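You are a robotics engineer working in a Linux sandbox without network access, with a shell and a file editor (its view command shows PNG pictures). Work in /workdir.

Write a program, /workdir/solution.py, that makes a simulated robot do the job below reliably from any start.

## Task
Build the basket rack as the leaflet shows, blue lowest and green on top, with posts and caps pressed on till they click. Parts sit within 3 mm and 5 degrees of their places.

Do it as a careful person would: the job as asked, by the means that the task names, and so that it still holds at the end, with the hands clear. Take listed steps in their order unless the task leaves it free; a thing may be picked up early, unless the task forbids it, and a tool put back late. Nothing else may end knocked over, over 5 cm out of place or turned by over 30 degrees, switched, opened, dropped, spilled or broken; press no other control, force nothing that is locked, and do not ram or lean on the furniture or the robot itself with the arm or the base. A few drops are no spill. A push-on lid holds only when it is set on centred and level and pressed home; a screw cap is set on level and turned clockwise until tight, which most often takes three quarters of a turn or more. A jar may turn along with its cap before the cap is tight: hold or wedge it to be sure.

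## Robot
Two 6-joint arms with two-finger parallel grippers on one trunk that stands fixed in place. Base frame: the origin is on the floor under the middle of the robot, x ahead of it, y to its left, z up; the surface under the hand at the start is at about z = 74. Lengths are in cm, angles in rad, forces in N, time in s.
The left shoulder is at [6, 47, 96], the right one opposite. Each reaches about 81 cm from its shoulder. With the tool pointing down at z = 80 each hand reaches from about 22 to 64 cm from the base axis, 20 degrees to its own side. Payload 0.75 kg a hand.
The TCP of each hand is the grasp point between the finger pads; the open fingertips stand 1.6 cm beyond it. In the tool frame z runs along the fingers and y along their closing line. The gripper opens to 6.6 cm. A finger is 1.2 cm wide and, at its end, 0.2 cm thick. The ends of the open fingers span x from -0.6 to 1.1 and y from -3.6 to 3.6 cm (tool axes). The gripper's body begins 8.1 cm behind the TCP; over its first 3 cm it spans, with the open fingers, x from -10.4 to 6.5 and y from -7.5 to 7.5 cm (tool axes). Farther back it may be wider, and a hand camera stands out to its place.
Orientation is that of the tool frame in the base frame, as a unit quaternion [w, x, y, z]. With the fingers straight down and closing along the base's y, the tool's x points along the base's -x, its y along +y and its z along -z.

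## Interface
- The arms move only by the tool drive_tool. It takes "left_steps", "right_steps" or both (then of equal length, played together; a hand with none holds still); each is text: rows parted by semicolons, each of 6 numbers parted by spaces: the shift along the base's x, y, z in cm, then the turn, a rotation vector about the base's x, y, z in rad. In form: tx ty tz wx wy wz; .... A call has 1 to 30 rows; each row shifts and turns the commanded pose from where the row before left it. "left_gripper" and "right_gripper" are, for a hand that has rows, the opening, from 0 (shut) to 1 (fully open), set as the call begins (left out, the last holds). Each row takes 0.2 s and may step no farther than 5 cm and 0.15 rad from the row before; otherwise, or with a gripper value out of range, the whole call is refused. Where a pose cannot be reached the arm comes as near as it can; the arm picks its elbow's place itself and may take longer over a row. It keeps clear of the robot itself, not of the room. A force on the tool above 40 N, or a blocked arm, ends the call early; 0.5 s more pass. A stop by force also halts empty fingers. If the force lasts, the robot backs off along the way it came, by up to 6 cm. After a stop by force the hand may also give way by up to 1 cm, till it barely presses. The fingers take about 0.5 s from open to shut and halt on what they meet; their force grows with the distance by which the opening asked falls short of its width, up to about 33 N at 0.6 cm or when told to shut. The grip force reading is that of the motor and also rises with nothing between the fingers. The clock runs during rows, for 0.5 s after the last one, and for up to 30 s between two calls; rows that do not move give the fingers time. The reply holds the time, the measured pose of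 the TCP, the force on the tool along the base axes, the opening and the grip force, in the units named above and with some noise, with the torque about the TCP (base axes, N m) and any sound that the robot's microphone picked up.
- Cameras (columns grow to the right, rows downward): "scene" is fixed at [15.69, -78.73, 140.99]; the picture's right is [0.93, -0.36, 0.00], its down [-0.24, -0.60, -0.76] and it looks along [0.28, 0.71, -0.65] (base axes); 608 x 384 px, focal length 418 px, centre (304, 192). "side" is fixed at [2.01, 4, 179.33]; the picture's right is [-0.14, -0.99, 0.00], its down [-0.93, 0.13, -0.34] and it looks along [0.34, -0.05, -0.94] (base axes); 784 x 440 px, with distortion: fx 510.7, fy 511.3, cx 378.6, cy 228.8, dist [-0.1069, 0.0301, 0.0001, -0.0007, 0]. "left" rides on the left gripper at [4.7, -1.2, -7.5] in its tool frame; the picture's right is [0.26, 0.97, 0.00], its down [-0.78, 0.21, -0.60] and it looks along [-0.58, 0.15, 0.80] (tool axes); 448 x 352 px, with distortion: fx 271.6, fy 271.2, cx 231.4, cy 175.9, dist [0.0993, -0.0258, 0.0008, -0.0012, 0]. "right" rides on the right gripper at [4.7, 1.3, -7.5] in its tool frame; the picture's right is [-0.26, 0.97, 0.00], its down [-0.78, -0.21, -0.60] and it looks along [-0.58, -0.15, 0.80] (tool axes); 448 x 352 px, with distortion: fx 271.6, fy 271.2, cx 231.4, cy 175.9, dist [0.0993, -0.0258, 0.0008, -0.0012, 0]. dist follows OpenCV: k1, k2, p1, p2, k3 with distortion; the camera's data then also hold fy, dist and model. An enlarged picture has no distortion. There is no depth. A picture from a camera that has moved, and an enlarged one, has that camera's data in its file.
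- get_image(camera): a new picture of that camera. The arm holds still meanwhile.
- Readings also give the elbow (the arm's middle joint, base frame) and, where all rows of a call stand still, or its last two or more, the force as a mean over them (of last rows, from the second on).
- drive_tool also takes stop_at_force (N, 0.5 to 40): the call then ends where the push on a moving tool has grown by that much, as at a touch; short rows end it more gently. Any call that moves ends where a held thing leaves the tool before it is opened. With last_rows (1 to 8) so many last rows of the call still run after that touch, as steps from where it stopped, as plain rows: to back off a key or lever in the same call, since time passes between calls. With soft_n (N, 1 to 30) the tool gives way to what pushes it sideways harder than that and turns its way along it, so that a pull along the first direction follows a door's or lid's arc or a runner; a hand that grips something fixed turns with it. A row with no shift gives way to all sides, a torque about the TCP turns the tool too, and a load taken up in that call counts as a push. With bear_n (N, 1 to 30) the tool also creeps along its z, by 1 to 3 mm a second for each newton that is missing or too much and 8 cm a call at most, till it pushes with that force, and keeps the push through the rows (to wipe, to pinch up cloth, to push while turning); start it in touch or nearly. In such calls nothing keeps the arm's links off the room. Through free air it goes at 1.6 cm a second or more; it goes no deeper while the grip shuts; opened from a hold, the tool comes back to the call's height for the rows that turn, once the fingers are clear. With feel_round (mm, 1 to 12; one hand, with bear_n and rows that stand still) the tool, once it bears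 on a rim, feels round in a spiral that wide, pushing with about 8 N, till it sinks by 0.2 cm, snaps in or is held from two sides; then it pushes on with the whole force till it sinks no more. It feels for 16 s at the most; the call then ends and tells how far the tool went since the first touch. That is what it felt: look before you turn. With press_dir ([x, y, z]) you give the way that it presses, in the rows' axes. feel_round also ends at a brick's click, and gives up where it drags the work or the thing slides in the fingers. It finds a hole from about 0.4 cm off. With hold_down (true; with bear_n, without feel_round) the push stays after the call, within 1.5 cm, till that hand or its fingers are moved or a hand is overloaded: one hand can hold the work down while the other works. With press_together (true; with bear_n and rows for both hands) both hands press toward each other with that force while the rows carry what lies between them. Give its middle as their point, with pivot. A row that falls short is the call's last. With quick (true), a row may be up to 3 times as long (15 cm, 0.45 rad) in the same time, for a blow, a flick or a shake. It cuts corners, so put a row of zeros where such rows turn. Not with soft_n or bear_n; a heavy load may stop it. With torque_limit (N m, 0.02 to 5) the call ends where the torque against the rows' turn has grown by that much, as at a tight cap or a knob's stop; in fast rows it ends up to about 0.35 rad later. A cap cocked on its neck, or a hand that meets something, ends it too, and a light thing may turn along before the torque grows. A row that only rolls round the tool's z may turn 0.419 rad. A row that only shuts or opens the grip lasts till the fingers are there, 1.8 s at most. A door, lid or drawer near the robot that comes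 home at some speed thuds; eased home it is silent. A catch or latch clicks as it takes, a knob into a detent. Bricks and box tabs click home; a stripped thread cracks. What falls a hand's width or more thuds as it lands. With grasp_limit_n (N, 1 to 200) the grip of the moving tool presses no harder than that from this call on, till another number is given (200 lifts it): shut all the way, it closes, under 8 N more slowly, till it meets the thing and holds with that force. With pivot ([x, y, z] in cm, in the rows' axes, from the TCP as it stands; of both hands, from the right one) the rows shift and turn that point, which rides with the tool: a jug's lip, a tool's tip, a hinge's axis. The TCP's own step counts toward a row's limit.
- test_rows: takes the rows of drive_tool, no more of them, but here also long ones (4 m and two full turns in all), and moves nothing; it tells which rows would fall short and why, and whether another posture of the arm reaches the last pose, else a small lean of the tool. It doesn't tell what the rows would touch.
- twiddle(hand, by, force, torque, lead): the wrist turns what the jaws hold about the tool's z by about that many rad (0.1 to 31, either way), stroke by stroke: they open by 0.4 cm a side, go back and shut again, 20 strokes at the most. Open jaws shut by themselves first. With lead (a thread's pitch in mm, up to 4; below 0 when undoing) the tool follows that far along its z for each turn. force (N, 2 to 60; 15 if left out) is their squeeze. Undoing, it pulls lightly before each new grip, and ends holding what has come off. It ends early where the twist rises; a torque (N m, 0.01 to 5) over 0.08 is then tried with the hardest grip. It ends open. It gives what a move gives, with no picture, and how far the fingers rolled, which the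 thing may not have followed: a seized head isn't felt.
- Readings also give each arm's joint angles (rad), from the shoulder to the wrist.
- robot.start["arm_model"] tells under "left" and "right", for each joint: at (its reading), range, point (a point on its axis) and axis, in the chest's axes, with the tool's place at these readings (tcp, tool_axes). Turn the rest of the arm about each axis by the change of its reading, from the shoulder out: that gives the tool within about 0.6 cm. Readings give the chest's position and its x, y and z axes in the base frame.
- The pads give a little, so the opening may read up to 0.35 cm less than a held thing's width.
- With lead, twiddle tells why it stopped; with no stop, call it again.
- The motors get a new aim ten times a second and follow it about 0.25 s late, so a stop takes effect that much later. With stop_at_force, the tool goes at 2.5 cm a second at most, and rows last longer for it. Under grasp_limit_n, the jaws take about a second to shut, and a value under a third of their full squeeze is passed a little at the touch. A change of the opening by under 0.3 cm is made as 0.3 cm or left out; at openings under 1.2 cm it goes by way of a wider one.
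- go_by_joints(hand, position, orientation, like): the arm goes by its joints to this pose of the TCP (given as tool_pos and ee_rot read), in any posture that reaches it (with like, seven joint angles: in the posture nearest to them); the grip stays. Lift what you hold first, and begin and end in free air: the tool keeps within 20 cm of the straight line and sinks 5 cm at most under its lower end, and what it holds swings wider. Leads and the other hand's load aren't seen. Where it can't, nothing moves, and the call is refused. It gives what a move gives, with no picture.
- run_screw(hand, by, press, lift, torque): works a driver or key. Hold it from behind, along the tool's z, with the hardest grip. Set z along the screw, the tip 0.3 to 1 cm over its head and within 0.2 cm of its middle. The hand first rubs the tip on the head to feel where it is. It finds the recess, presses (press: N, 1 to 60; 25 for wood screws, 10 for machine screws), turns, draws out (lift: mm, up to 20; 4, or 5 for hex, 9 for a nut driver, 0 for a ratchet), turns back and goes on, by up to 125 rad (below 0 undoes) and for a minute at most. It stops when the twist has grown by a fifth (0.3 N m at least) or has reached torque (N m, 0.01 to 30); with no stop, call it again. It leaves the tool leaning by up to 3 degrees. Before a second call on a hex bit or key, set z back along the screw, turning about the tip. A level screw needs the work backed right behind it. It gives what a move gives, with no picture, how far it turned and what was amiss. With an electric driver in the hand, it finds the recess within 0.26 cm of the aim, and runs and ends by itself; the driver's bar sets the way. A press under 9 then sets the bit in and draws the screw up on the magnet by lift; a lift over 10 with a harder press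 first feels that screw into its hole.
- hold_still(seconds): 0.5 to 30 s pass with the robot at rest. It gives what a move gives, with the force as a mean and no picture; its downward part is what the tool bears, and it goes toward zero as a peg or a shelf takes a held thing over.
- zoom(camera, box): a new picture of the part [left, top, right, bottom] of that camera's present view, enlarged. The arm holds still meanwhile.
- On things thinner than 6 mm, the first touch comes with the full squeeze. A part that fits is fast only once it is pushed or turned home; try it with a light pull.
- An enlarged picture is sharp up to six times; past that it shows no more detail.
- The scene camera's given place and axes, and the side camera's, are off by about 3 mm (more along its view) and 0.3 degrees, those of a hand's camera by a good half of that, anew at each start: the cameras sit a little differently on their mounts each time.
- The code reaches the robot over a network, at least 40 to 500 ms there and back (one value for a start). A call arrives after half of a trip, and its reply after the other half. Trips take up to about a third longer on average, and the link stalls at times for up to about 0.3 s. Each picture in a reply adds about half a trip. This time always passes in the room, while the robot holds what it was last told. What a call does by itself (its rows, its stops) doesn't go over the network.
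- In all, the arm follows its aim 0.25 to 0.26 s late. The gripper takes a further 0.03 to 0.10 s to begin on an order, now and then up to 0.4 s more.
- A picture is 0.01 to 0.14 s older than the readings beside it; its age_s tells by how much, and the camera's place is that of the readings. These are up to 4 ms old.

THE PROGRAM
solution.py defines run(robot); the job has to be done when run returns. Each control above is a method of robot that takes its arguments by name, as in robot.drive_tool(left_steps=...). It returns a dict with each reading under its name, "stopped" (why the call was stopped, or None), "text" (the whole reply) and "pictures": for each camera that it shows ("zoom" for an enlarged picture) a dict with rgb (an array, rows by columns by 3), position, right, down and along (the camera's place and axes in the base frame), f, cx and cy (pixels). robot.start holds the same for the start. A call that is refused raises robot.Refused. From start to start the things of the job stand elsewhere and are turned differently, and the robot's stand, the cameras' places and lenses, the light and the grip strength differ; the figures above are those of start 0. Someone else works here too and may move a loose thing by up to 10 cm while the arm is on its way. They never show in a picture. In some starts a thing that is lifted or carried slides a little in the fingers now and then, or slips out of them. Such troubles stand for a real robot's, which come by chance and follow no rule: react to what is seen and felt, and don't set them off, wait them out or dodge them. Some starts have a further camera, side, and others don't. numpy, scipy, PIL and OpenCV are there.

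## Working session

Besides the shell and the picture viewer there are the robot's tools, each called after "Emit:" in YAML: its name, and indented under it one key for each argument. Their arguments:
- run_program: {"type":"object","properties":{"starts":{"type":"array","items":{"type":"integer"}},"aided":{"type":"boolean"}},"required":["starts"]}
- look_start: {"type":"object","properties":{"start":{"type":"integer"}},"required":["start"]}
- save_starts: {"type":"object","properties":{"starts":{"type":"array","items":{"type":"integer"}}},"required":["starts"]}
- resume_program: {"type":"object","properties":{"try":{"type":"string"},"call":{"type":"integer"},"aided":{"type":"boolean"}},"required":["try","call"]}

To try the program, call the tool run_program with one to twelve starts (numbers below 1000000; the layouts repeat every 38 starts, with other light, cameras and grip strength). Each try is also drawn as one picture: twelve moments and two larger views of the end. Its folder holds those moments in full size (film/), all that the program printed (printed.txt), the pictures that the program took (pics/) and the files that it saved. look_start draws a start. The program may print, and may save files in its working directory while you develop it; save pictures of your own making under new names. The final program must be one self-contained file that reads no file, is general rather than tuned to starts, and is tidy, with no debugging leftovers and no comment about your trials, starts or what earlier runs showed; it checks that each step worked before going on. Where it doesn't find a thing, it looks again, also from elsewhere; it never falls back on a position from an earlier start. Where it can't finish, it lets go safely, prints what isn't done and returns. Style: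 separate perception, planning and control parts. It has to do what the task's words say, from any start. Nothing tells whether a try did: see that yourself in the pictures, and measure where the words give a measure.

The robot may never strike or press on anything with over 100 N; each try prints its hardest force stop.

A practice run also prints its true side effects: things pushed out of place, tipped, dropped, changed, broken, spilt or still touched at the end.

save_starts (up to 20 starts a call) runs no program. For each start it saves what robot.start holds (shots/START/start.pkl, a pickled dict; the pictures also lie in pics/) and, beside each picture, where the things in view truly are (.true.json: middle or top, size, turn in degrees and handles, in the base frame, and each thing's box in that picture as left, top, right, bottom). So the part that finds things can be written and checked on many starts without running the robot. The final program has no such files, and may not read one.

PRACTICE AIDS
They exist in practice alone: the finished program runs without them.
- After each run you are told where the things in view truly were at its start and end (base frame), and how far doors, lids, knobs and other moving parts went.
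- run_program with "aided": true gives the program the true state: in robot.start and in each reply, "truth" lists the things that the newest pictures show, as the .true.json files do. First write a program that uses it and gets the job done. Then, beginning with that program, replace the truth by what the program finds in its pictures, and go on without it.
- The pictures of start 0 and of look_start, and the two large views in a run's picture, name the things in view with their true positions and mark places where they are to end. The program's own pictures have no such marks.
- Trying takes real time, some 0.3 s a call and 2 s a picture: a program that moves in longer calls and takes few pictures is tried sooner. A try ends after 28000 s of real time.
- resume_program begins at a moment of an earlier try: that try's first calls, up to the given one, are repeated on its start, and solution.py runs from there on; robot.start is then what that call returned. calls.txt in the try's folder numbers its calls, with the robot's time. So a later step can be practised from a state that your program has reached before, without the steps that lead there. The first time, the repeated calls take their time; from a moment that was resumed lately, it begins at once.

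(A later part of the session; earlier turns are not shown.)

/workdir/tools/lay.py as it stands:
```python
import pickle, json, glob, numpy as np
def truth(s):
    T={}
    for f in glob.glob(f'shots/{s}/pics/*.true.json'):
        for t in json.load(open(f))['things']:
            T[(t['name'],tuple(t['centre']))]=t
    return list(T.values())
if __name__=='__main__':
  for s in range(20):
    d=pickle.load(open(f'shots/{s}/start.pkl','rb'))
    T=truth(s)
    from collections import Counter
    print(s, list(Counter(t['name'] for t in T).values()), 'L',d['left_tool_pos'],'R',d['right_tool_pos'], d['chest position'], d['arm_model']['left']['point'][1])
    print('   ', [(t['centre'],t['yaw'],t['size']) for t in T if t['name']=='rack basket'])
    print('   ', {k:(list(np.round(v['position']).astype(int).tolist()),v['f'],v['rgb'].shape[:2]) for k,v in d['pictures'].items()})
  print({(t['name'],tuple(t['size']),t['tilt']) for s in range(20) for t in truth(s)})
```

```bash
cd /workdir && cat src/d1_detect.py src/d2_survey.py src/d3_eyes.py src/d4_track.py
```

```text
# =============================================================================
# Perception: finding parts
# =============================================================================

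def lying_freely(body, spread=1.5):
    """A placement that lets a resting body slide and turn on its support."""
    return Placement.near(body.pose, (spread, spread, 0, 0, 0, 0.2 * spread), frame(body.middle))


def look_alikes(body):
    """Bodies in the same spot that a rough look could take for this one, itself first."""
    upright = body.pose[2, 2] > 0.7
    count = 4 if body.kind == "cup" else 1 if upright or body.kind == "basket" else 2
    pivot = frame(body.middle)
    return [Body(body.kind, body.colour, pivot @ turn_z(2 * math.pi * k / count) @ inverse(pivot) @ body.pose)
            for k in range(count)]


def agreement(sightings):
    """Between -1 and 1: how closely the pictures bear out all the expected edges."""
    total = weight = 0.0
    for s in sightings:
        weights = np.where(s.outline, 1.0, 0.4)
        total += weights @ (2 * s.found * np.exp(-0.5 * (s.errors() / 1.3) ** 2) - 1)
        weight += weights.sum()
    return total / (weight + 5)


def consensus(views, body, scene):
    """The mean support for a body of the views that should show it; none from one view alone."""
    shares = [support([s], body)[0] for s in observe(views, [body], scene, 2) if s.outline.sum() >= 8]
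    return np.mean(shares) if len(shares) > 1 else 0.0


def best_fitting(candidates, views, scene, reaches=(6, 3, 2)):
    """Fits each resting candidate to the views; gives the best one with its sightings."""
    fits = []
    for body in candidates:
        body.placement = lying_freely(body)
        sightings = adjust(views, [body], scene, reaches)
        fits.append((agreement(sightings) if sightings else -1, body, sightings))
    return max(fits, key=lambda fit: fit[0])[1:]


class Finder:
    """Searches a view for patches of the parts' colours that no known body accounts for."""

    def __init__(self, view, scene):
        self.view, self.scene = view.frozen(), []
        self.masks = {colour: mask.astype(np.uint8) for colour, mask in colour_masks(view).items()}
        # What a pixel without the colour says against a part being there.
        self.against = np.where(view.rgb.max(-1) < 0.55 * table_level(view)[0], 0.2, 1).astype(np.float32)
        for body in scene:
            self.explain(body)

    def outline(self, shape, pose):
        pixels, _ = self.view.project(apply(pose, shape.vertices))
        return cv2.convexHull(np.clip(pixels, -1e4, 1e4).astype(np.float32))[:, 0]

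    def explain(self, body):
        self.scene.append(body)
        if self.view.may_show(body):
            polygon = np.round(self.outline(body.shape, body.pose)).astype(np.int32)
            cv2.fillConvexPoly(self.masks[body.colour], polygon, 0)
            cv2.polylines(self.masks[body.colour], [polygon], True, 0, 4)
            cv2.fillConvexPoly(self.against, polygon, 0.4)

    def patches(self, colour, level):
        """The pixels of each patch that is about as large as some of the parts, largest first."""
        count, labels, stats, centres = cv2.connectedComponentsWithStats(self.masks[colour])
        least, most = {"white": (1.2, 70), "yellow": (5, 150)}.get(colour, (60, 600))
        for k in 1 + np.argsort(-stats[1:, cv2.CC_STAT_AREA])[:30]:
            spot = self.view.on_level(centres[k], level + 1)
            area = stats[k, cv2.CC_STAT_AREA] * (self.view.project(spot)[1] / self.view.focal) ** 2
            if inside_work_area(spot) and least < area < most and stats[k, cv2.CC_STAT_AREA] > 25:
                yield np.argwhere(labels == k)[:, ::-1]

    def match(self, patch, colour, kind, rest, period, level):
        """The pose in which a resting part's outline best covers a patch, and two scores for it."""
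        view, shape = self.view, SHAPES[kind]
        height = level + apply(rest, shape.middle)[2]
        spot = view.on_level(patch.mean(0), height)
        radius = 1.35 * shape.radius * view.focal / view.project(spot)[1]
        scale = min(1.0, 22 / radius)
        low = patch.min(0) - 1.3 * radius
        size = np.ceil((np.ptp(patch, axis=0) + 2.6 * radius) * scale).astype(int) + 3
        against = self.against * (0.5 if colour == "white" else 1)     # in shade, white is as grey as the table
        votes = cv2.warpAffine(np.where(self.masks[colour] > 0, np.float32(1), -against),
                               np.column_stack([scale * np.eye(2), -scale * low]),
                               tuple(size.tolist()), borderValue=-0.1)
        half, best = math.ceil(radius * scale), (-np.inf, 0, None)
        for yaw in np.linspace(0, period, max(1, round(period / 0.2)), False):
            turned = turn_z(yaw) @ rest
            polygon = self.outline(shape, shifted(turned, (*spot[:2], level))) - patch.mean(0)
            stencil = np.zeros((2 * half + 1, 2 * half + 1), np.float32)
            cv2.fillConvexPoly(stencil, np.round(16 * (0.96 * scale * polygon + half)).astype(np.int32),
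                               1, shift=4)
            _, score, _, corner = cv2.minMaxLoc(cv2.matchTemplate(votes, stencil, cv2.TM_CCORR))
            if score / scale ** 2 > best[0]:
                place = view.on_level(low + np.add(corner, half) / scale, height)
                best = score / scale ** 2, score / stencil.sum(), shifted(turned, (*place[:2], level))
        return best

    def identify(self, patch, colour, kinds, level, any_rest):
        """The part that a patch shows, or None."""
        matches = [(*self.match(patch, colour, kind, rest, period, level), kind)
                   for kind in kinds for rest, period in RESTS[kind][:None if any_rest else 1]]
        top = max(match[0] for match in matches)
        candidates = [body for score, share, pose, kind in matches if share > 0.3 and score > 0.7 * top
                      for body in look_alikes(Body(kind, colour, pose))]
        if candidates:
            reaches = (14, 7, 3, 2) if kinds == ["basket"] else (6, 3, 2)
            body, sightings = best_fitting(candidates, [self.view], self.scene, reaches)
            share, count = support(sightings, body)
            in_view = self.view.contains(self.outline(body.shape, body.pose)).mean()
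            if share > 0.62 and count >= 8 and in_view > (0.5 if body.kind == "basket" else 0.9):
                return body
        return None

    def find(self, wanted, level=TABLE, any_rest=False):
        """New bodies of the wanted kinds and colours that rest on the level."""
        found = []
        for colour in dict.fromkeys(colour for _, colour in wanted):
            kinds = [kind for kind, other in wanted if other == colour]
            tried, searching = set(), True
            while searching:
                searching = False
                for patch in list(self.patches(colour, level)):
                    key = len(patch), *patch[0]
                    if key in tried or self.masks[colour][patch[:, 1], patch[:, 0]].mean() < 0.9:
                        continue
                    tried.add(key)
                    body = self.identify(patch, colour, kinds, level, any_rest)
                    if body and not any(overlap(body, other) for other in self.scene):
                        self.explain(body)
                        found.append(body)
                        searching = True
        return found


def overlap(body, other):
    """Whether two bodies would lie well inside each other."""
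    if norm(body.middle - other.middle) > body.shape.radius + other.shape.radius:
        return False
    for one, two in ((body, other), (other, body)):
        core = one.shape.middle + np.vstack([share * (one.shape.vertices - one.shape.middle)
                                             for share in (0.2, 0.6)])
        if (two.shape.distance(apply(inverse(two.pose) @ one.pose, core)) < -0.1).mean() > 0.03:
            return True
    return body.kind == other.kind and norm(body.middle - other.middle) < 1.5


class Survey:
    """Fits the parts on the table and the errors of arms and cameras to a growing set of views."""

    def __init__(self):
        self.views, self.postponed, self.sightings = [], [], []
        self.placements = {}

    @property
    def bodies(self):
        return list(self.placements)

    def register(self, view):
        """The edges of the known bodies in a view whose pose is still rough, or None."""
        placement, pose = view.placement, view.placement.pose()
        shift, turn = placement.uncertainty()
        view.pose = pose
        if turn > 0.012:
            pose = nudged(pose, np.r_[0, 0, 0, best_aim(view, self.bodies, min(0.15, 3 * turn))])
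        view.placement = Placement.near(pose, [shift + 0.1] * 3 + [turn + 0.003] * 3)
        for body in self.bodies:
            body.set_pose(body.pose)
        if turn > 0.004:
            adjust([view], self.bodies, reaches=(16, 9))
        for body in self.bodies:
            body.placement = lying_freely(body, 0.3)
        sightings = adjust([view], self.bodies, reaches=(7, 3))
        view.placement = placement
        good = [s for s in sightings if support([s], s.body)[0] > 0.5]
        return good if sum(s.outline.sum() for s in good) > 80 and len(good) > 1 or turn < 0.004 else None

    def add(self, view, trusted=False):
        sightings = self.register(view) if self.bodies else None
        if sightings is None and not trusted:
            self.postponed.append(view)
            self.fit((2,))
            return
        self.views.append(view)
        self.sightings += sightings or []
        self.fit((100, 10, 2))
        self.search(view, KIT)

    def search(self, view, wanted):
        """Takes in the wanted parts that a view shows; what seemed a cap may be the end of a post."""
        doubt_caps = ("post", "white") in wanted
        known = [body for body in self.bodies if not (doubt_caps and body.kind == "cap")]
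        found = [body for body in Finder(view, known).find(KIT if doubt_caps else wanted)
                 if body.kind != "cap" or not any(overlap(body, other) for other in self.bodies)]
        self.placements.update({body: lying_freely(body) for body in found})
        self.sightings += observe([view], found, known, 2)

    def fit(self, tolerances):
        for body, placement in self.placements.items():
            body.placement, body.pose = placement, placement.pose()
        solve(self.sightings, tolerances)
        for view in self.views:
            view.pose = view.placement.pose()

    def review(self):
        """Goes over all views again, now that their places are known."""
        postponed, self.postponed = self.postponed, []
        for view in postponed:
            self.add(view)
        self.weed()
        for view in self.views[::-1]:
            count = len(self.bodies)
            self.search(view, missing_from(self.bodies))
            if len(self.bodies) > count:
                self.weed(self.bodies[count:])

    def weed(self, doubtful=None):
        """Settles which way round the doubtful parts lie, and drops what the views don't agree on."""
        views, ranking = [view.frozen() for view in self.views], {}
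        for body in self.bodies:
            scene = [other for other in self.bodies if other is not body and not overlap(body, other)]
            if doubtful is None or body in doubtful:
                seen = sorted(observe(views, [body], scene, 6), key=lambda s: -s.found[s.outline].sum())
                body, _ = best_fitting(look_alikes(body), [s.view for s in seen[:4]], scene)
            share = consensus(views, body, scene)
            if share > 0.5:
                ranking[body] = share - 0.2 * (body.kind == "cap")
        self.placements = {}
        for body in sorted(ranking, key=ranking.get, reverse=True):
            if ((body.kind, body.colour) in missing_from(self.bodies)
                    and not any(overlap(body, other) for other in self.bodies)):
                self.placements[body] = lying_freely(body)
        for reach in (4, 2):
            self.sightings = observe(self.views, self.bodies, (), reach)
            self.fit((reach, 0.5 * reach))


def missing_from(bodies):
    """The kinds and colours of which the kit has more than are among the bodies."""
    return [key for key, count in KIT.items()
            if sum((body.kind, body.colour) == key for body in bodies) < count]


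class Eyes:
    """Takes views with the robot's cameras."""

    def __init__(self, robot, arms):
        self.robot, self.arms = robot, arms
        self.lenses = {name: dict(picture, rgb=np.zeros_like(picture["rgb"]))
                       for name, picture in robot.start["pictures"].items()}
        self.fixed = {name: Placement.near(camera_pose(lens), (0.3, 0.3, 1.2, 0.005, 0.005, 0.005),
                                           camera_pose(lens))
                      for name, lens in self.lenses.items() if name not in arms}
        self.casts = {name: [] for name in self.lenses}

    def blank(self, name):
        """What a camera's view would be like now, without a picture."""
        arm = self.arms.get(name)
        pose = arm.tool @ arm.model.true_mount() if arm else self.fixed[name].pose()
        view = View(self.lenses[name], Placement.fixed(pose), (0, 0))
        view.screens = self.screens(name, pose)
        return view

    def screens(self, name, camera):
        solids = []
        for side, arm in self.arms.items():
            solids.append((finger_shape(arm.opening, 0.12), arm.tool))
            if side != name:
                solids += arm_solids(arm.model, arm.q)
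        return [(shape, inverse(camera) @ pose) for shape, pose in solids]

    def look(self, name, points=None):
        """A new view, enlarged about the points if any are given."""
        blank = self.blank(name)
        low, high = np.zeros(2), blank.size
        if points is not None:
            pixels = np.clip(blank.project(points)[0], 0, blank.size)
            half = blank.size / 2 * np.clip(((np.ptp(pixels, axis=0) + 16) / blank.size).max(), 1 / 5, 1)
            middle = np.clip((pixels.min(0) + pixels.max(0)) / 2, half, blank.size - half)
            low, high = middle - half, middle + half
        picture = self.robot.zoom(camera=name, box=[round(v) for v in (*low, *high)])["pictures"]["zoom"]
        arm, placement = self.arms.get(name), self.fixed.get(name)
        if arm:
            arm.read_q = arm.model.joints(camera_pose(picture) @ inverse(arm.model.mount), arm.read_q)
            placement = arm.model.camera_placement(arm.read_q).then(
                Placement.near(np.eye(4), [0.04] * 3 + [0.0013] * 3))
        view = View(picture, placement)
        view.name = name
        if points is None and len(self.casts[name]) < 7:
            self.casts[name].append(view.cast)
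        view.cast = np.median(self.casts[name] or [view.cast], axis=0)
        view.screens = self.screens(name, self.blank(name).pose)
        return view

    def look_at(self, bodies, scene, names, focus=None):
        """Views of the bodies by those of the named cameras that can see them."""
        views = []
        for name in names:
            points = [apply(s.body.pose, s.points[s.outline])
                      for s in expected_edges(self.blank(name), bodies, scene)]
            points = np.vstack([np.zeros((0, 3)), *points])
            if focus is not None:
                points = points[norm(points - focus, axis=1) < 15]
            if len(points) >= 5:
                views.append(self.look(name, np.vstack([points + step for step in (1.5, -1.5)])).frozen())
        return views


# =============================================================================
# Perception: keeping track of the parts
# =============================================================================

DOUBTFUL, BORNE_OUT = 0.4, 0.55     # shares of a body's outline that the pictures show


class Rack:
    """The parts built so far, each with its seat in the blue basket's frame."""

    def __init__(self, pose):
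        self.pose, self.seats = pose, {}

    def add(self, body, seat):
        self.seats[body] = seat
        self.move(self.pose)

    def move(self, pose):
        self.pose = pose
        for body, seat in self.seats.items():
            body.set_pose(pose @ seat)

    def vacant(self, seats):
        return [seat for seat in seats if not any(np.allclose(seat, taken) for taken in self.seats.values())]

    def farthest(self, seats):
        return max(seats, key=lambda seat: (self.pose @ seat)[0, 3])

    def stage(self):
        """The number of the first of the leaflet's steps that isn't done."""
        return next((k for k, step in enumerate(STEPS) if self.vacant(step[2])), len(STEPS))

    def top_tier(self):
        """The highest basket and what stands or hangs on it."""
        bodies = list(self.seats)
        return bodies[max((k for k, body in enumerate(bodies) if body.kind == "basket"), default=0):]

    def loosen(self):
        """Lets the whole rack be fitted anew; gives its placement."""
        level = frame((*self.pose[:2, 3], TABLE)) @ turn_z(heading(self.pose[:3, 0]))
        placement = Placement.near(level, (0.5, 0.5, 0.08, 0, 0, 0.05))
        for body, seat in self.seats.items():
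            body.placement = placement.then(Placement.fixed(seat))
        return placement


def slackened(views, firm=None):
    """The views, each but that of the firm camera free to be off by a little."""
    views = [view.frozen() for view in views]
    for view in views:
        if view.name != firm:
            view.placement = Placement.near(view.pose, [0.1] * 3 + [0.001] * 3)
    return views


def fit_with_rack(views, body, placements, rack, scene, firm=None):
    """Fits a part and the top of the rack together, from the best of some placements of the part.

    Gives the support for each of the two.
    """
    rack_pose, tier, fits = rack.pose, rack.top_tier(), []
    for body.placement in placements:
        rack.move(rack_pose)
        placement = rack.loosen()
        sightings = adjust(slackened(views, firm), [body, *tier], scene, (12, 6, 3, 2))
        fits.append((agreement([s for s in sightings if s.body is body]) - 0.12 * bool(fits), body.pose,
                     placement.pose(), support(sightings, body)[0], support(sightings, tier[0])[0]))
        if fits[-1][3] > 0.8:
            break
    _, pose, fitted, part_share, rack_share = max(fits, key=lambda fit: fit[0])
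    body.set_pose(pose)
    rack.move(fitted if rack_share > DOUBTFUL else rack_pose)
    return part_share, rack_share


def held_placements(body, tool):
    """Ways in which a part may sit between the fingers: as it is thought to, then slid or swivelled."""
    pads = tool @ frame(FINGER_END - 0.8 * UP)
    spread = (0.25, 0.1, 0.25, 0.012, 0.02 if body.kind == "cap" else 0.06, 0.012)
    slides = [(0, 0, 0), (0, 0.7, 0), (0, 0, 0.2), (0, 0, -0.2), (0.7, 0, 0), (-0.7, 0, 0), (0, -0.7, 0),
              (0, 0, 0.45), (0, 0, -0.45)]
    return [Placement.near(pads @ frame((across, 0, along)) @ turn_y(swivel) @ inverse(pads) @ body.pose,
                           spread, pads) for across, along, swivel in slides]


def refit_resting(views, body, scene, firm=None):
    """Fits a resting body anew if the views bear it out; gives its support."""
    before = body.pose
    body.placement = lying_freely(body, 0.5)
    share, count = support(adjust(slackened(views, firm), [body], scene, (12, 6, 3, 2)), body)
    body.set_pose(body.pose if share > BORNE_OUT else before)
    return share, count


def find_rack(views, rack, loose):
    """Fits the rack anew, also where it has been moved some way; tells whether it shows."""
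    tier, before = rack.top_tier(), rack.pose
    basket = tier[0]

    def guesses():
        yield before
        for view in views:
            level = TABLE + rack.seats[basket][2, 3]
            for body in Finder(view, loose).find([(basket.kind, basket.colour)], level):
                yield body.pose @ turn_z(math.pi * (body.pose[:3, 0] @ before[:3, 0] < 0))

    for guess in guesses():
        rack.move(guess)
        placement = rack.loosen()
        if support(adjust(slackened(views), tier, [*loose, *rack.seats], (14, 7, 3, 2)), basket)[0] > BORNE_OUT:
            rack.move(placement.pose())
            return True
    rack.move(before)
    return False


def find_strays(views, scene, phantoms):
    """Parts that the scene lacks, found in the views in any rest, on the table or in a basket."""
    found = []
    floors = {round(body.pose[2, 3] + 0.3, 1) for body in scene if body.kind == "basket"} - {TABLE + 0.3}
    for view, level in itertools.product(views, (TABLE, *floors)):
        for body in Finder(view, scene + found).find(missing_from(scene + found), level, any_rest=True):
            known = scene + found
            rise = floor_under(body, known) - level
            if (abs(rise) < 1 and (body.kind, body.colour) in missing_from(known)
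                    and sum(overlap(body, phantom) for phantom in phantoms) < 2):
                body.set_pose(shifted(body.pose, rise * UP))
                body, _ = best_fitting(look_alikes(body), views, known, (10, 5, 2))
                if refit_resting(views, body, known)[0] > BORNE_OUT:
                    found.append(body)
    return found


def floor_under(body, scene):
    """The height of the table, or of the floor of the basket that a body is in."""
    return max([TABLE] + [other.pose[2, 3] + 0.3 for other in scene if other.kind == "basket" and (
        np.abs(apply(inverse(other.pose), body.middle) - 4 * UP) < (9.4, 6.4, 4)).all()])
```

```bash
cd /workdir && cat src/d0_vision.py
```

```text
# =============================================================================
# Perception: pictures, edges and pose fitting
# =============================================================================

# Hue of each colour as an angle in the plane of log colour ratios, and its least saturation.
HUES = {"pink": (-0.35, 0.14), "yellow": (0.87, 0.42), "green": (2.45, 0.13), "blue": (-2.85, 0.17)}
GREYS = {"white": (0.17, 60), "grey": (0.21, 42)}      # greatest saturation and least brightness
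EDGE_SPACING = 5.0      # px between the points at which an edge is measured


class Unknown:
    """Numbers to be fitted, with a Gaussian belief about them."""

    def __init__(self, spread):
        self.value = np.zeros(len(spread))
        self.expected = self.value.copy()
        self.information = np.diag(1 / np.square(np.asarray(spread, float)))
        self.covariance = np.diag(np.square(spread))


class Placement:
    """A pose that is a function of unknowns."""

    def __init__(self, function, *unknowns):
        self.function, self.unknowns = function, unknowns

    @classmethod
    def fixed(cls, pose):
        return cls(lambda: pose)

    @classmethod
    def near(cls, pose, spread, pivot=None):
        """Free to shift along and turn about the axes of a pivot frame, by so much each."""
        pivot = frame(pose[:3, 3]) if pivot is None else pivot
        rest, free = inverse(pivot) @ pose, np.flatnonzero(spread)

        def function(values):
            step = np.zeros(6)
            step[free] = values
            return pivot @ frame(step[:3], rotation(step[3:])) @ rest
        return cls(function, Unknown(np.asarray(spread, float)[free]))

    def then(self, other):
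        """The placement of something that is placed in this one's frame."""
        count = len(self.unknowns)
        return Placement(lambda *v: self.function(*v[:count]) @ other.function(*v[count:]),
                         *self.unknowns, *other.unknowns)

    def pose(self):
        return self.function(*(unknown.value for unknown in self.unknowns))

    def motions(self):
        """For each unknown, the twists about the base's origin that its numbers cause."""
        values = [unknown.value for unknown in self.unknowns]
        back, result = inverse(self.function(*values)), []
        for k, value in enumerate(values):
            change = np.array([self.function(*values[:k], value + step, *values[k + 1:]) @ back
                               for step in 1e-6 * np.eye(len(value))]) * 1e6
            result.append((self.unknowns[k], change[:, (0, 1, 2, 2, 0, 1), (3, 3, 3, 1, 2, 0)].T))
        return result

    def uncertainty(self):
        """Standard deviations of the position and of the orientation, each along its worst axis."""
        to_origin = np.eye(6)
        to_origin[:3, 3:] = np.cross(np.eye(3), self.pose()[:3, 3]).T
        covariance = sum((to_origin @ twists @ unknown.covariance @ twists.T @ to_origin.T
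                          for unknown, twists in self.motions()), np.zeros((6, 6)))
        return tuple(math.sqrt(np.linalg.eigvalsh(covariance[k:k + 3, k:k + 3])[-1]) for k in (0, 3))


class Body:
    """A thing with a shape, a colour and a pose in the base frame."""

    def __init__(self, kind, colour, pose):
        self.kind, self.colour, self.shape = kind, colour, SHAPES[kind]
        self.raised = False     # off the table, white can be darker than what is behind it
        self.set_pose(pose)

    def set_pose(self, pose):
        self.pose, self.placement = pose, Placement.fixed(pose)

    @property
    def middle(self):
        return apply(self.pose, self.shape.middle)


def chroma(rgb, cast=(0.0, 0.0)):
    """Two log colour ratios that don't change with brightness."""
    log = np.log(rgb + 6.0)
    red, green, blue = log[..., 0], log[..., 1], log[..., 2]
    return red - 0.5 * (green + blue) - cast[0], 0.866 * (green - blue) - cast[1]


def has_colour(rgb, colour, cast):
    """Which pixels have that colour."""
    a, b = chroma(rgb, cast)
    if colour in GREYS:
        saturation, brightness = GREYS[colour]
        return (a * a + b * b < saturation ** 2) & (rgb[..., 1] > brightness)
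    hue, saturation = HUES[colour]
    along, across = a * math.cos(hue) + b * math.sin(hue), b * math.cos(hue) - a * math.sin(hue)
    width = 0.2 if colour == "yellow" else 0.48
    return (along > saturation) & (np.abs(across) < width * along) & (rgb.sum(-1) > 100)


def camera_pose(picture):
    axes = np.column_stack([picture["right"], picture["down"], picture["along"]])
    return frame(picture["position"], orthonormal(axes))


class View:
    """An undistorted picture with its camera's placement and what blocks its sight."""

    def __init__(self, picture, placement=None, cast=None):
        self.rgb = np.ascontiguousarray(picture["rgb"], np.uint8)
        self.focal, self.centre = float(picture["f"]), np.array([picture["cx"], picture["cy"]]) - 0.5
        self.size = np.array(self.rgb.shape[1::-1])
        self.placement = placement or Placement.fixed(camera_pose(picture))
        self.pose = self.placement.pose()
        self.cast = table_level(self)[1] if cast is None else cast
        self.name = None
        self.screens = []       # (shape, pose in the camera's frame)

    def frozen(self):
        """The same view with its camera held where it has been fitted."""
        view = copy.copy(self)
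        view.placement = Placement.fixed(self.pose)
        return view

    def project(self, points):
        """Pixels and depths of points in the base frame."""
        local = (np.asarray(points) - self.pose[:3, 3]) @ self.pose[:3, :3]
        depth = np.maximum(local[..., 2], 1e-3)
        return self.centre + self.focal * local[..., :2] / depth[..., None], depth

    def rays(self, pixels):
        """Directions in the base frame, of unit depth, through pixels."""
        flat = (np.asarray(pixels) - self.centre) / self.focal
        return flat @ self.pose[:3, :2].T + self.pose[:3, 2]

    def on_level(self, pixels, height):
        rays = self.rays(pixels)
        return self.pose[:3, 3] + rays * ((height - self.pose[2, 3]) / np.minimum(rays[..., 2:], -1e-3))

    def contains(self, pixels, margin=0):
        return np.all((pixels >= margin) & (pixels <= self.size - 1 - margin), axis=-1)

    def may_show(self, body):
        local = apply(inverse(self.pose), body.middle)
        low, high = -self.centre / self.focal, (self.size - self.centre) / self.focal
        outside = np.r_[(low * local[2] - local[:2]) / np.hypot(low, 1),
                        (local[:2] - high * local[2]) / np.hypot(high, 1)]
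        return outside.max() < body.shape.radius

    def sample(self, pixels):
        pixels = np.asarray(pixels, np.float32)
        grid = pixels.reshape(len(pixels), -1, 2)
        colours = cv2.remap(self.rgb, grid, None, cv2.INTER_LINEAR, borderMode=cv2.BORDER_REPLICATE)
        return colours.reshape(pixels.shape[:-1] + (3,)).astype(np.float32)

    def trace(self, pixels, bodies):
        """What the model shows at pixels: index of the body (-1 none, -2 screen), depth, normal."""
        rays, eye = self.rays(pixels), self.pose[:3, 3]
        directions = unit(rays)
        owner, depth = np.full(len(rays), -1), np.full(len(rays), 1e4)
        normal = np.zeros((len(rays), 3))
        solids = [(k, body.shape, body.pose) for k, body in enumerate(bodies)]
        solids += [(-2, shape, self.pose @ pose) for shape, pose in self.screens]
        for k, shape, pose in solids:
            toward, axes = apply(pose, shape.middle) - eye, pose[:3, :3]
            close = np.flatnonzero(toward @ toward - (directions @ toward) ** 2 < shape.radius ** 2)
            if len(close):
                reach, facing = shape.cast((eye - pose[:3, 3]) @ axes, rays[close] @ axes)
                won = reach < depth[close]
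                close = close[won]
                owner[close], depth[close], normal[close] = k, reach[won], facing[won] @ axes.T
        return owner, depth, normal


class Sighting:
    """The edges of one body that should show in one view, and where they were found."""

    def __init__(self, view, body, points, tangents, outline):
        self.view, self.body = view, body
        self.points, self.tangents, self.outline = points, tangents, outline
        self.across = self.targets = self.found = None

    def search(self, reach):
        """Looks for each edge up to so many pixels to either side of where it is expected."""
        view, colour = self.view, self.body.colour
        pixels, along, self.across, _ = edge_pixels(view, self.body.pose, self.points, self.tangents)
        steps = np.arange(-reach - 3, reach + 4)
        line = pixels[:, None] + steps[:, None] * self.across[:, None]
        profile = view.sample(line[:, None] + np.array([-1.3, 0, 1.3])[:, None, None]
                              * along[:, None, None]).mean(1)
        contrast = norm(profile[:, 2:] - profile[:, :-2], axis=-1)
        before, strength, after = contrast[:, 1:-3], contrast[:, 2:-2], contrast[:, 3:-1]
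        shaded = colour == "white" and self.body.raised
        own = has_colour(profile, "grey" if shaded else colour, view.cast)
        inside, outside = own[:, :-6], own[:, 6:]
        if colour == "white":
            level = np.log(profile.sum(-1) + 1)
            lighter = level[:, :-6] - level[:, 6:]
            border = inside & (~outside | (np.abs(lighter) > 0.1 if shaded else lighter > 0.18))
        else:
            border = (inside | own[:, 1:-5]) & ~outside
        valid = np.where(self.outline[:, None], border, inside & outside & (reach <= 3))
        valid &= (strength >= before) & (strength > after) & (strength > 9)
        valid &= view.contains(line[:, 3:-3], 3)
        score = valid * np.sqrt(strength) * np.exp(-0.5 * (steps[3:-3] / reach) ** 2)
        pick = np.arange(len(pixels)), score.argmax(1)
        curve = np.maximum(2 * strength[pick] - before[pick] - after[pick], 1e-3)
        offset = pick[1] - reach + 0.5 * (after[pick] - before[pick]) / curve
        self.found = valid[pick]
        self.targets = pixels + np.where(self.found, offset, 0)[:, None] * self.across

    def errors(self):
        pixels, _ = self.view.project(apply(self.body.pose, self.points))
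        return ((self.targets - pixels) * self.across).sum(1)

    def equations(self, tolerance):
        """Robust normal equations for a twist of the body against the camera."""
        view = self.view
        points = apply(self.body.pose, self.points)
        pixels, depth = view.project(points)
        errors = ((self.targets - pixels) * self.across).sum(1)
        local = np.column_stack([self.across * view.focal,
                                 -(self.across * (pixels - view.centre)).sum(1)]) / depth[:, None]
        slope = local @ view.pose[:3, :3].T
        rows = np.hstack([slope, np.cross(points, slope)])
        noise = 0.8 ** 2 + (0.025 * view.focal / depth) ** 2
        weight = self.found * np.where(self.outline, 1.0, 0.4) / noise
        weight = weight / (1 + (errors / tolerance) ** 2) ** 2
        return rows.T @ (rows * weight[:, None]), rows.T @ (weight * errors)

    def matched(self, tolerance=1.5):
        """For each point of the outline, whether the picture has its edge there."""
        return (self.found & (np.abs(self.errors()) < tolerance))[self.outline]


def edge_pixels(view, pose, points, tangents):
    """Pixels of a body's edge points, the directions along and across the edge, and depths."""
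    pixels, depth = view.project(apply(pose, points))
    along = unit(view.project(apply(pose, points + 0.01 * tangents))[0] - pixels)
    return pixels, along, along[:, ::-1] * (1, -1), depth


def expected_edges(view, subjects, scene):
    """Sightings of the subjects' edges that nothing in the scene hides from the view."""
    scene = [body for body in dict.fromkeys([*subjects, *scene]) if view.may_show(body)]
    candidates, probes = [], []
    for k, body in enumerate(scene):
        if body not in subjects:
            continue
        eye = apply(inverse(body.pose), view.pose[:3, 3])
        spacing = EDGE_SPACING * max(norm(eye - body.shape.middle), 6.0) / view.focal
        points, tangents = body.shape.contour(eye, max(spacing, 0.012 * body.shape.radius))
        pixels, _, across, depth = edge_pixels(view, body.pose, points, tangents)
        keep = view.contains(pixels, 4) & (depth > 1.5)
        if keep.any():
            candidates.append((k, body, points[keep], tangents[keep], depth[keep]))
            probes += [pixels[keep] + side * across[keep] for side in (-0.3, 0.3, -3.0, 3.0)]
    if not candidates:
        return []
    traced, start, sightings = view.trace(np.vstack(probes), scene), 0, []
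    for k, body, points, tangents, depth in candidates:
        owner, reach, normal = (item[start:start + 4 * len(points)].reshape(4, len(points), *item.shape[1:])
                                for item in traced)
        start += 4 * len(points)
        slack = 0.05 + 1.5 * np.sqrt(0.6 * depth / view.focal)
        visible = (((owner[:2] == k) & (np.abs(reach[:2] - depth) < slack)).any(0)
                   & (reach[:2] > depth - slack).all(0)
                   & ~((owner != k) & (reach < depth - slack)).any(0))
        alike = np.array([other.colour == body.colour for other in scene] + [False, False])[owner]
        outline = (alike[0] & ~alike[1] & ~alike[3]) | (alike[1] & ~alike[0] & ~alike[2])
        crease = alike.all(0) & ((normal[0] * normal[1]).sum(1) < 0.6)
        keep = visible & (outline | crease)
        if keep.sum() >= 4:
            tangents = np.where(alike[0, :, None], tangents, -tangents)
            sightings.append(Sighting(view, body, points[keep], tangents[keep], outline[keep]))
    return sightings


def observe(views, subjects, scene, reach):
    sightings = [s for view in views for s in expected_edges(view, subjects, scene)]
    for sighting in sightings:
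        sighting.search(reach)
    return sightings


def solve(sightings, tolerances):
    """Fits the unknowns in the placements of the sightings' views and bodies to the found edges."""
    items = list(dict.fromkeys(item for s in sightings for item in (s.view, s.body)))
    unknowns = list(dict.fromkeys(u for item in items for u in item.placement.unknowns))
    if not unknowns:
        return
    ends = np.cumsum([0] + [len(unknown.value) for unknown in unknowns])
    slots = {u: np.arange(start, end) for u, start, end in zip(unknowns, ends, ends[1:])}
    motions = {item: np.zeros((6, ends[-1])) for item in items}
    for item in items:
        item.pose = item.placement.pose()
        for unknown, twists in item.placement.motions():
            motions[item][:, slots[unknown]] += twists
    for tolerance in tolerances:
        matrix, vector = np.zeros((ends[-1], ends[-1])), np.zeros(ends[-1])
        for unknown, slot in slots.items():
            matrix[np.ix_(slot, slot)] = unknown.information
            vector[slot] = unknown.information @ (unknown.expected - unknown.value)
        for sighting in sightings:
            motion = motions[sighting.body] - motions[sighting.view]
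            used = np.flatnonzero(motion.any(0))
            square, pull = sighting.equations(tolerance)
            matrix[np.ix_(used, used)] += motion[:, used].T @ square @ motion[:, used]
            vector[used] += motion[:, used].T @ pull
        covariance = np.linalg.inv(matrix)
        step = covariance @ vector
        for unknown, slot in slots.items():
            unknown.value = unknown.value + step[slot]
            unknown.covariance = covariance[np.ix_(slot, slot)]
        for item in items:
            item.pose = item.placement.pose()


def adjust(views, subjects, scene=(), reaches=(10, 5, 3, 2)):
    """Finds the subjects' edges and fits to them, again and again with a shrinking reach."""
    for item in (*views, *subjects):
        item.pose = item.placement.pose()
    for reach in reaches:
        sightings = observe(views, subjects, scene, reach)
        solve(sightings, (1.2 * reach, 0.7 * reach, 0.5 * reach))
    return sightings


def support(sightings, body):
    """The share of a body's expected outline that the pictures bear out, and its point count."""
    matches = [s.matched() for s in sightings if s.body is body]
    count = sum(len(match) for match in matches)
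    return sum(match.sum() for match in matches) / max(count, 1), count


def table_level(view):
    """Brightness of the bare table in a view, with its colour cast."""
    rgb = view.rgb[::6, ::6].astype(np.float32)
    rows, columns = np.mgrid[:view.size[1]:6, :view.size[0]:6]
    spots = view.on_level(np.stack([columns, rows], -1), TABLE)
    a, b = chroma(rgb)
    bare = (np.hypot(a, b) < 0.2) & (rgb[..., 1] > 55)
    on_top = bare & inside_work_area(spots)
    bare = on_top if on_top.sum() > 50 else bare
    if not bare.any():
        return 100.0, (0.0, 0.0)
    return np.median(rgb[bare].mean(1)), (np.median(a[bare]), np.median(b[bare]))


def colour_masks(view):
    """For each of the parts' colours, the pixels that have it."""
    rgb = cv2.GaussianBlur(view.rgb, (3, 3), 0.7).astype(np.float32)
    masks = {colour: has_colour(rgb, colour, view.cast) for colour in (*HUES, "white")}
    masks["white"] &= rgb.mean(-1) > 1.33 * table_level(view)[0]
    return masks


def best_aim(view, bodies, span):
    """The turn of the camera, up to span about each axis, that lays the bodies on their colours."""
    screens, view.screens = view.screens, []
    grid = np.mgrid[-40:view.size[0] + 40:6, -40:view.size[1] + 40:6].reshape(2, -1).T
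    owner = view.trace(grid, bodies)[0]
    view.screens = screens
    masks = colour_masks(view)
    dark = view.rgb.max(-1) < 60
    votes = np.array([cv2.GaussianBlur(np.where(mask, 1, np.where(dark, 0.1, -0.6)).astype(np.float32),
                                       (0, 0), 2) for mask in masks.values()])
    votes[:, (0, -1)] = votes[:, :, (0, -1)] = 0.1
    layer = np.array([list(masks).index(bodies[k].colour) for k in owner[owner >= 0]], int)
    weight = 1 / np.sqrt(np.bincount(layer, minlength=1)[layer] + 10.0)
    rays = view.rays(grid[owner >= 0]) @ view.pose[:3, :3]
    best = np.zeros(3)
    for size, count in ((span, 11), (span / 5, 7)):
        steps = np.linspace(-size, size, count)
        turns = best + np.array(list(itertools.product(steps, steps, steps[1::2])))
        turned = rays @ np.array([rotation(turn) for turn in turns])
        pixels = np.clip(view.centre + view.focal * turned[..., :2] / turned[..., 2:] + 0.5,
                         0, view.size - 1).astype(int)
        best = turns[np.argmax(votes[layer, pixels[..., 1], pixels[..., 0]] @ weight
                               - norm(turns, axis=1))]
    return view.pose[:3, :3] @ best
```

```bash
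cd /workdir && cat exp/debug.py; cat tools/dry.py; cat tools/ed.py; cat tools/resurvey.py; ls runs runs/015_* | head -60
```

```text
# ---- development instrumentation
import pickle, time, traceback, builtins
np.set_printoptions(precision=2, suppress=True, linewidth=200)
_D=dict(n=0,t=0,f=open('trace.txt','w'),b=None,k=0,truth=None)
def LOG(*a): builtins.print('[%d %.0fs c%.0f]'%(_D['n'],_D['t'],time.process_time()),*a,file=_D['f'],flush=True)
class _Robot:
    def __init__(s,r): s.r=r; s.start=r.start; s.Refused=r.Refused
    def __getattr__(s,name):
        def call(**kw):
            _D['n']+=1; r=getattr(s.r,name)(**kw); _D['t']=r.get('time',_D['t'])
            if r.get('truth'): _D['truth']=r['truth']
            if name!='zoom':
                ex=[l for l in r['text'].split('\n') if not l.startswith(('left_','right_','left joints','right joints','time','chest','head'))]
                if ex or r['stopped']: LOG('  REPLY',r['stopped'],ex)
            return r
        return call
def _f(x):
    if isinstance(x,Body): return '%s(%.1f,%.1f,%.1f)'%(x.kind if x.kind!='basket' else x.colour,*x.middle)
    if isinstance(x,Arm): return x.side
    if isinstance(x,Transfer): return 'T[%.1f %s w%.1f sk%.1f %s -> %s]'%(x.cost,x.side,x.grasp.width,x.grasp.skew,_f(x.pick),_f(x.place))
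    if isinstance(x,Stance): return '<%s %.1f p%s z%s q%s o%s>'%(_f(x.subject),x.cost,x.tool[:3,3].round(),x.tool[:3,2].round(1),x.q.round(1),x.opening)
    if isinstance(x,np.ndarray): return str(x[:3,3].round(1)) if x.shape==(4,4) else str(x)
    if isinstance(x,(list,tuple)): return '['+' '.join(_f(v) for v in x[:4])+']'
    if isinstance(x,float): return '%.2f'%x
    return 'fn' if callable(x) else str(x)
def _wrap(cls,name,before=True,after=None):
    f=getattr(cls,name,None)
    if f is None: return
    def g(s,*a,**k):
        if before: LOG(name,*map(_f,a))
        try: r=f(s,*a,**k)
        except Setback as e:
            if not hasattr(e,'seen'): e.seen=1; LOG('SETBACK in',name,e)
            raise
        if after: LOG('  ',name,after(s,r,*a))
        return r
    setattr(cls,name,g)
for _n in ('pick','set_down','seat_held','set_aside','make_room','mount','free_hands','views_of','take_stock','inspect'): _wrap(Builder,_n)
_wrap(Builder,'survey',False,lambda s,r:'%d %s site %s %.2f'%(len(s.loose),' '.join(map(_f,s.loose)),s.rack.pose[:2,3],heading(s.rack.pose[:3,0])))
_wrap(Builder,'watch',False,lambda s,r,a,*_:'%s %s %s'%(r,a.side,a.tool[:3,3]))
_wrap(Builder,'check_on',False,lambda s,r,a,b:_f(b))
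_wrap(Builder,'seated_tool',False,lambda s,r,*_:'err mm/mrad %s'%(difference(s.holder.tool,r)*[10,10,10,1e3,1e3,1e3]).round(1))
_wrap(Arm,'nudge',False,lambda s,r,p,F=0:'%s F%d %s'%((difference(s.tool,p)*[10,10,10,1e3,1e3,1e3]).round(1),F,s.force.round()))
_wrap(Arm,'lower',False,lambda s,r,*_:_f(r)); _wrap(Arm,'press',False,lambda s,r,*_:_f(r)); _wrap(Arm,'grip',False,lambda s,r,*_:_f(s.opening))
def _draw(S,tag):
    ims=[]
    for v in dict.fromkeys(g.view for g in S):
        im=v.rgb[...,::-1].copy()
        for g in S:
            if g.view is v:
                px,_=v.project(apply(g.body.pose,g.points)); ok=g.found&(np.abs(g.errors())<1.5)
                for p,o,l in zip(px,ok,g.outline): cv2.circle(im,tuple(int(v) for v in np.clip(p*16,-1e6,1e6)),12,((0,255,0) if l else (255,0,0)) if o else ((0,0,255) if l else (255,0,255)),-1,cv2.LINE_AA,4)
        ims.append(cv2.resize(im,(im.shape[1]*300//im.shape[0],300),interpolation=cv2.INTER_AREA))
    if ims: cv2.imwrite('fit%04d.jpg'%_D['n'],np.hstack(ims))
_adjust=adjust
def adjust(*a,**k):
    _D['S']=_adjust(*a,**k); return _D['S']
_fwr=fit_with_rack
def _dumpview(v): return dict({k:x for k,x in v.__dict__.items() if k not in('placement','screens','rgb')},png=cv2.imencode('.png',v.rgb)[1],screens=[((s.blocks,s.cones,s.domes),p) for s,p in v.screens])
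def fit_with_rack(views,body,placements,rack,scene,firm=None):
    p,rp=body.pose,rack.pose; b=_D['b']; K=[10,10,10,1e3,1e3,1e3]; tool=b.arms[firm].tool if firm else None
    dump=dict(views=[_dumpview(v) for v in views],scene=[(x.kind,x.colour,x.pose) for x in scene],body=scene.index(body),rack=rp,seats=[(scene.index(x),s) for x,s in rack.seats.items()],firm=firm,tool=tool,truth=_D['truth'])
    r=_fwr(views,body,placements,rack,scene,firm); P=tool@frame(FINGER_END-.8*UP) if firm else frame(body.middle)
    if min(r)<0.8 or not firm or _D['n']%3==0: pickle.dump(dump,open('fit%04d.pkl'%_D['n'],'wb'))
    if not firm: p=rack.pose@inverse(rp)@p
    LOG('   fit_held' if firm else '   fit_seated',_f(r),' '.join('%s:%.2f/%d'%(s.view.name,*support([s],body)) for s in _D['S'] if s.body is body),'slid',(difference(inverse(P)@body.pose@inverse(p)@P,np.eye(4))*K).round(1),'rack',(difference(rack.pose,rp)*K).round(1)[[0,1,2,5]]); _draw(_D['S'],'held'); return r
_refit=refit_resting
def refit_resting(views,body,*a):
    r=_refit(views,body,*a)
    if r[0]<0.7: LOG('   refit',_f(body),_f(r)); _draw(_D['S'],'')
    return r
_strays=find_strays
def find_strays(*a):
    r=_strays(*a); LOG('   strays',_f(r)); return r
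def _save(b,seats):
    st=dict(loose=[(x.kind,x.colour,x.pose) for x in b.loose],rack=b.rack.pose,prepared=b.prepared,seats=[(x.kind,x.colour,s) for x,s in b.rack.seats.items()],region=b.region.__dict__,
        arms={h:dict(e=a.model.errors.value,mount=a.model.mount,aim=a.aim,lead=a.lead,q=a.read_q,o=a.opening) for h,a in b.arms.items()},
        fixed={k:p.unknowns[0].value for k,p in b.eyes.fixed.items()},casts=b.eyes.casts)
    _D.setdefault('states',{})[_D['n']]=st; pickle.dump(dict(start=_D['start'],states=_D['states']),open('state.pkl','wb'))
def _load(b,st):
    b.loose=[Body(*x) for x in st['loose']]; b.rack=Rack(st['rack']); b.region=Region(b.loose or [Body('basket','blue',st['rack'])]); b.region.__dict__=st['region']
    for k,c,s in st['seats']: b.rack.add(Body(k,c,s),s)
    for h,a in b.arms.items(): d=st['arms'][h]; a.model.errors.value,a.model.mount,a.aim,a.lead,a.read_q,a.opening=d['e'],d['mount'],d['aim'],d['lead'],d['q'],d['o']
    for k,p in b.eyes.fixed.items(): p.unknowns[0].value=st['fixed'][k]
    b.prepared=st.get('prepared',0); b.eyes.casts=st['casts']; b.focus=b.rack.pose[:3,3]
_mount=Builder.mount
def _m(s,*a): _save(s,a); return _mount(s,*a)
Builder.mount=_m
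_base=Builder.set_base
def _b(s): _save(s,()); LOG('set_base'); return _base(s)
Builder.set_base=_b
def run(robot):
    r=_Robot(robot); R=globals().get('RESUME')
    if R: d=pickle.load(open('/workdir/runs/%s/state.pkl'%R[0],'rb')); r.start=d['start']; _D['n']=R[1]
    _D['start']={k:v for k,v in dict(r.start).items()}
    b=_D['b']=Builder(r)
    if R: _load(b,d['states'][R[1]]); b.survey=lambda:None
    if b.rack.seats: b.set_base=lambda:None
    try:
        b.build()
        LOG('DONE')
    except BaseException as e: isinstance(e,Setback) or LOG(traceback.format_exc()); LOG('FAILED',repr(e))
    try: b.stand_clear()
    except Exception: LOG(traceback.format_exc())
    try: _D['truth'] and _judge(robot)
    except Exception: LOG(traceback.format_exc())
print=lambda *a: LOG('PRINT',*a)
def _judge(robot):
    T={}
    for c in robot.start['pictures'] if not globals().get('RESUME') else _D['start']['pictures']:
        for t in robot.get_image(camera=c).get('truth') or []: T[t['name'],tuple(t['centre'])]=t
    T=list(T.values()); B=sorted((t for t in T if 'rack basket' in t['name']),key=lambda t:t['centre'][2]); top=B[-1]
    P=frame(top['centre'])@turn_z(np.radians(top['yaw']))@frame((0,0,-25.85)); out=[]
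    for t in T:
        k=t['name'].split()[-1]; S=[P@s for kk,_,ss in STEPS+[('basket',0,[np.eye(4)])] if kk==k for s in ss]
        e,s=min(((norm(apply(s,SHAPES[k].middle)-t['centre']),s) for s in S),key=lambda x:x[0])
        a=0 if k in('post','cap') else abs(np.degrees(wrap(heading(s[:3,0])-np.radians(t['yaw']),np.pi*(2 if k=='cup' else 1))))
        out.append((max(e/.3,a/5),'%s %.1fmm %.0fdeg tilt%s'%(k,e*10,a,t.get('tilt'))))
    LOG('JUDGE',len(T),'PASS' if max(out)[0]<1 else 'FAIL',[o[1] for o in sorted(out)[::-1][:3]])
# dry run of the planning: no physics, no vision.  usage: dry.py [-v] layouts...
exec(open('/workdir/tools/lib.py').read())
from lay import truth
import traceback
V='-v' in sys.argv
class FakeArm(Arm):
    def __init__(s,st,side):
        s.side=side; s.model=ArmModel(side,st); s.read_q=PARKED.copy(); s.opening=6.6; s.clicks=0; s.push=0; s.rows=0; s.width=0
    def reset_aim(s): pass
    def follow(s,path,pace=1.0,rest=0,opening=None,**k):
        for q in path: s.rows+=len(s.rows_between(s.read_q,q,pace)); s.read_q=q
        if opening is not None: s.opening=opening
    def nudge(s,pose,push=0): s.read_q=s.model.true_joints(pose,s.read_q); assert s.read_q is not None
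    def press(s,forces,*a,**k): s.clicks+=1; return True
    def grip(s,o,*a,**k): s.opening=o or s.width
def f(x): return '%s(%.0f,%.0f)'%(x.kind if x.kind!='basket' else x.colour,*x.middle[:2])
class Dry(Builder):
    def __init__(s,st,B):
        s.arms={h:FakeArm(st,h) for h in SIDES}; s.B=B; s.log=[]
        s.holder=s.held=s.hold=None; s.prepared=0; s.fumbled=[]; s.parking={h:parking_posture(a.model,[np.array(p['position']) for c,p in st['pictures'].items() if c not in SIDES]) for h,a in s.arms.items()}
    def setup(s): pass
    def survey(s):
        s.loose=list(s.B); s.region=Region(s.loose)
        s.rack=Rack(choose_site(s.region,[b for b in s.loose if b.colour!='blue'])); s.log.append('site(%.0f,%.0f)'%tuple(s.rack.pose[:2,3]))
    def insist(s,step,*a): return step(*a)
    def check_on(s,*a,**k): pass
    def inspect(s,*a,**k): pass
    def measure_held(s,*a,**k): s.held.set_pose(s.holder.tool@s.hold)
    def pick(s,t):
        s.arms[t.side].width=t.grasp.width
        if V or t.cost>3.6: s.log.append('%s %s %.1f(%.1f+%.1f)'%(f(t.pick.subject),t.side[0],t.cost,t.pick.cost,t.place.cost))
        super().pick(t)
    def set_aside(s,b,*g,**k):
        n=f(b); r=super().set_aside(b,*g,**k); s.log.append('%d%s %s>%s'%(s.rack.stage(),'G' if 'anywhere' in k else 'L' if k else 'A',n,f(b).split('(')[1][:-1] if r else 'NO')); return r
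    def watch(s,*a,**k):
        r=super().watch(*a,**k)
        if not r: s.log.append('NOWATCH')
        return r
def layout(n):
    B=true_bodies(truth(n%100)); rng=np.random.default_rng(n); reg=Region(B)
    for k in range(10000):
        if sum(b.kind=='cap' for b in B)>=4: break
        p=np.array([rng.uniform(21,45),rng.uniform(-45,40),74])
        if reg.depth(p)>1 and min(b.shape.distance(apply(inverse(b.pose),[p+UP*.2])).min() for b in B)>3.2: B.append(Body('cap','white',frame(p)))
    for b in B: b.set_pose(shifted(b.pose,np.array([.4,0,0]) if n<100 else np.r_[rng.normal(size=2)*.3,0]))
    return B
def from_run(name,k=-1):
    d=pickle.load(open(f'/workdir/runs/{name}/state.pkl','rb')); st=list(d['states'].values())[k]; b=Dry(d['start'],[])
    b.loose=[Body(*x) for x in st['loose']]; b.rack=Rack(st['rack']); b.region=Region(b.loose); b.region.__dict__=st['region']
    for k,c,s in st['seats']: b.rack.add(Body(k,c,s),s)
    for h,a in b.arms.items(): a.model.errors.value[12:]=st['arms'][h]['e'][12:]
    b.survey=lambda:None; b.prepared=st.get('prepared',0)
    if b.rack.seats: b.set_base=lambda:None
    return b
if __name__=='__main__':
  st=pickle.load(open('/workdir/shots/0/start.pkl','rb'))
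  for n in [int(a) for a in sys.argv[1:] if a!='-v']:
    d=Dry(pickle.load(open(f'/workdir/shots/{n%100}/start.pkl','rb')),layout(n)); t0=time.time()
    try: d.build(); r='ok'
    except Exception as e: r='FAIL %r'%e+(traceback.format_exc() if V or not isinstance(e,Setback) else ' in '+'/'.join(x.name for x in traceback.extract_tb(e.__traceback__)[2:]))
    print(n,r,'%.0fs cpu, %.0fs travel'%(time.time()-t0,sum(a.rows for a in d.arms.values())*.2),'; '.join(d.log),flush=True)
def sub(p,*pairs):
    """pairs: (old,new) or ((from,upto),new)"""
    s=open(p).read()
    for a,b in pairs:
        if isinstance(a,tuple): i=s.index(a[0]); j=s.index(a[1],i) if a[1] else len(s); s=s[:i]+b+s[j:]
        else: assert a in s,(p,a); s=s.replace(a,b)
    open(p,'w').write(s)
# replays the survey of recorded runs.  usage: resurvey.py [-v] rundirs...
exec(open('/workdir/tools/lib.py').read())
import json
from lay import truth
V='-v' in sys.argv
def pic(d,name):
    p=json.load(open(f'{d}/pics/{name}.json')); p['rgb']=cv2.imread(f'{d}/pics/{name}.png')[...,::-1].copy(); return p
def f(x): return '%s(%.0f,%.0f)'%(x.kind if x.kind!='basket' else x.colour,*x.middle[:2])
def setup(d):
    n=int(d.split('start')[1]); st=dict(pickle.load(open(f'{d}/state.pkl','rb'))['start']) if os.path.exists(f'{d}/state.pkl') else pickle.load(open(f'/workdir/shots/{n}/start.pkl','rb'))
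    names=sorted((os.path.basename(x)[:-5] for x in glob.glob(f'{d}/pics/*zoom.json')),key=lambda x:int(x.split('_')[0]))
    class R:
        start=st
        def zoom(s,**k): return {'pictures':{'zoom':pic(d,names.pop(0))}}
    arms={h:Arm(R(),h) for h in SIDES}
    for a in arms.values(): a.read_q=PARKED.copy()
    return n,arms,Eyes(R(),arms)
def replay(d):
    n,arms,eyes=setup(d); S=Survey(); T=true_bodies(truth(n%38))
    def add(v,t=False):
        old=set(S.bodies); S.add(v,t)
        if V: print('   ',v.name,len(S.postponed),[f(b) for b in S.bodies if b not in old])
    for c in eyes.fixed: add(eyes.look(c),True)
    for h,a in arms.items():
        for q in SURVEY_POSTURES: a.read_q=q*a.model.signs; add(eyes.look(h))
        a.read_q=PARKED.copy()
    pre=S.bodies; t0=time.time(); S.review(); t0=time.time()-t0
    near=lambda b,L: min([norm(b.middle-o.middle) for o in L if o.kind==b.kind]+[99])
    print(d[5:],'%.1fs'%t0,len(S.bodies),'turned',[f(b) for b in S.bodies for t in T if b.kind==t.kind and norm(b.middle-t.middle)<1 and b.kind in('post','cup') and (b.pose[:3,:3]*t.pose[:3,:3]).sum(0)[2 if b.kind=='post' else 0]<.98],'postponed',len(S.postponed),'dropped',[f(b) for b in pre if near(b,S.bodies)>1],'not found',[f(b) for b in T if near(b,S.bodies)>1],missing_from(S.bodies),'maxerr %.2f'%max(near(b,S.bodies) for b in T if near(b,S.bodies)<1))
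    return S,T
if __name__=='__main__':
    for d in sys.argv[1:]:
        if d!='-v': replay(d)
runs:
001_start0
003_start0
004_start0
004_start1
004_start13
004_start4
005_start0
006_start0
006_start38
007_start0
008_start0
009_start0
010_start0
011_start0
012_start0
013_start11
013_start3
013_start4
013_start5
013_start6
013_start7
013_start8
013_start9
014_start11
014_start3
014_start4
014_start5
014_start6
014_start7
014_start8
014_start9
015_start1
015_start10
015_start11
015_start18
015_start2
015_start3
015_start4
015_start5
015_start6
015_start7
015_start8
015_start9
016_start11
016_start2
016_start4
016_start5

runs/015_start1:
calls.txt
film
film.png
fit0077.jpg
fit0085.jpg
fit0151.jpg
fit0157.jpg
fit0182.jpg
fit0187.jpg
fit0212.jpg
```

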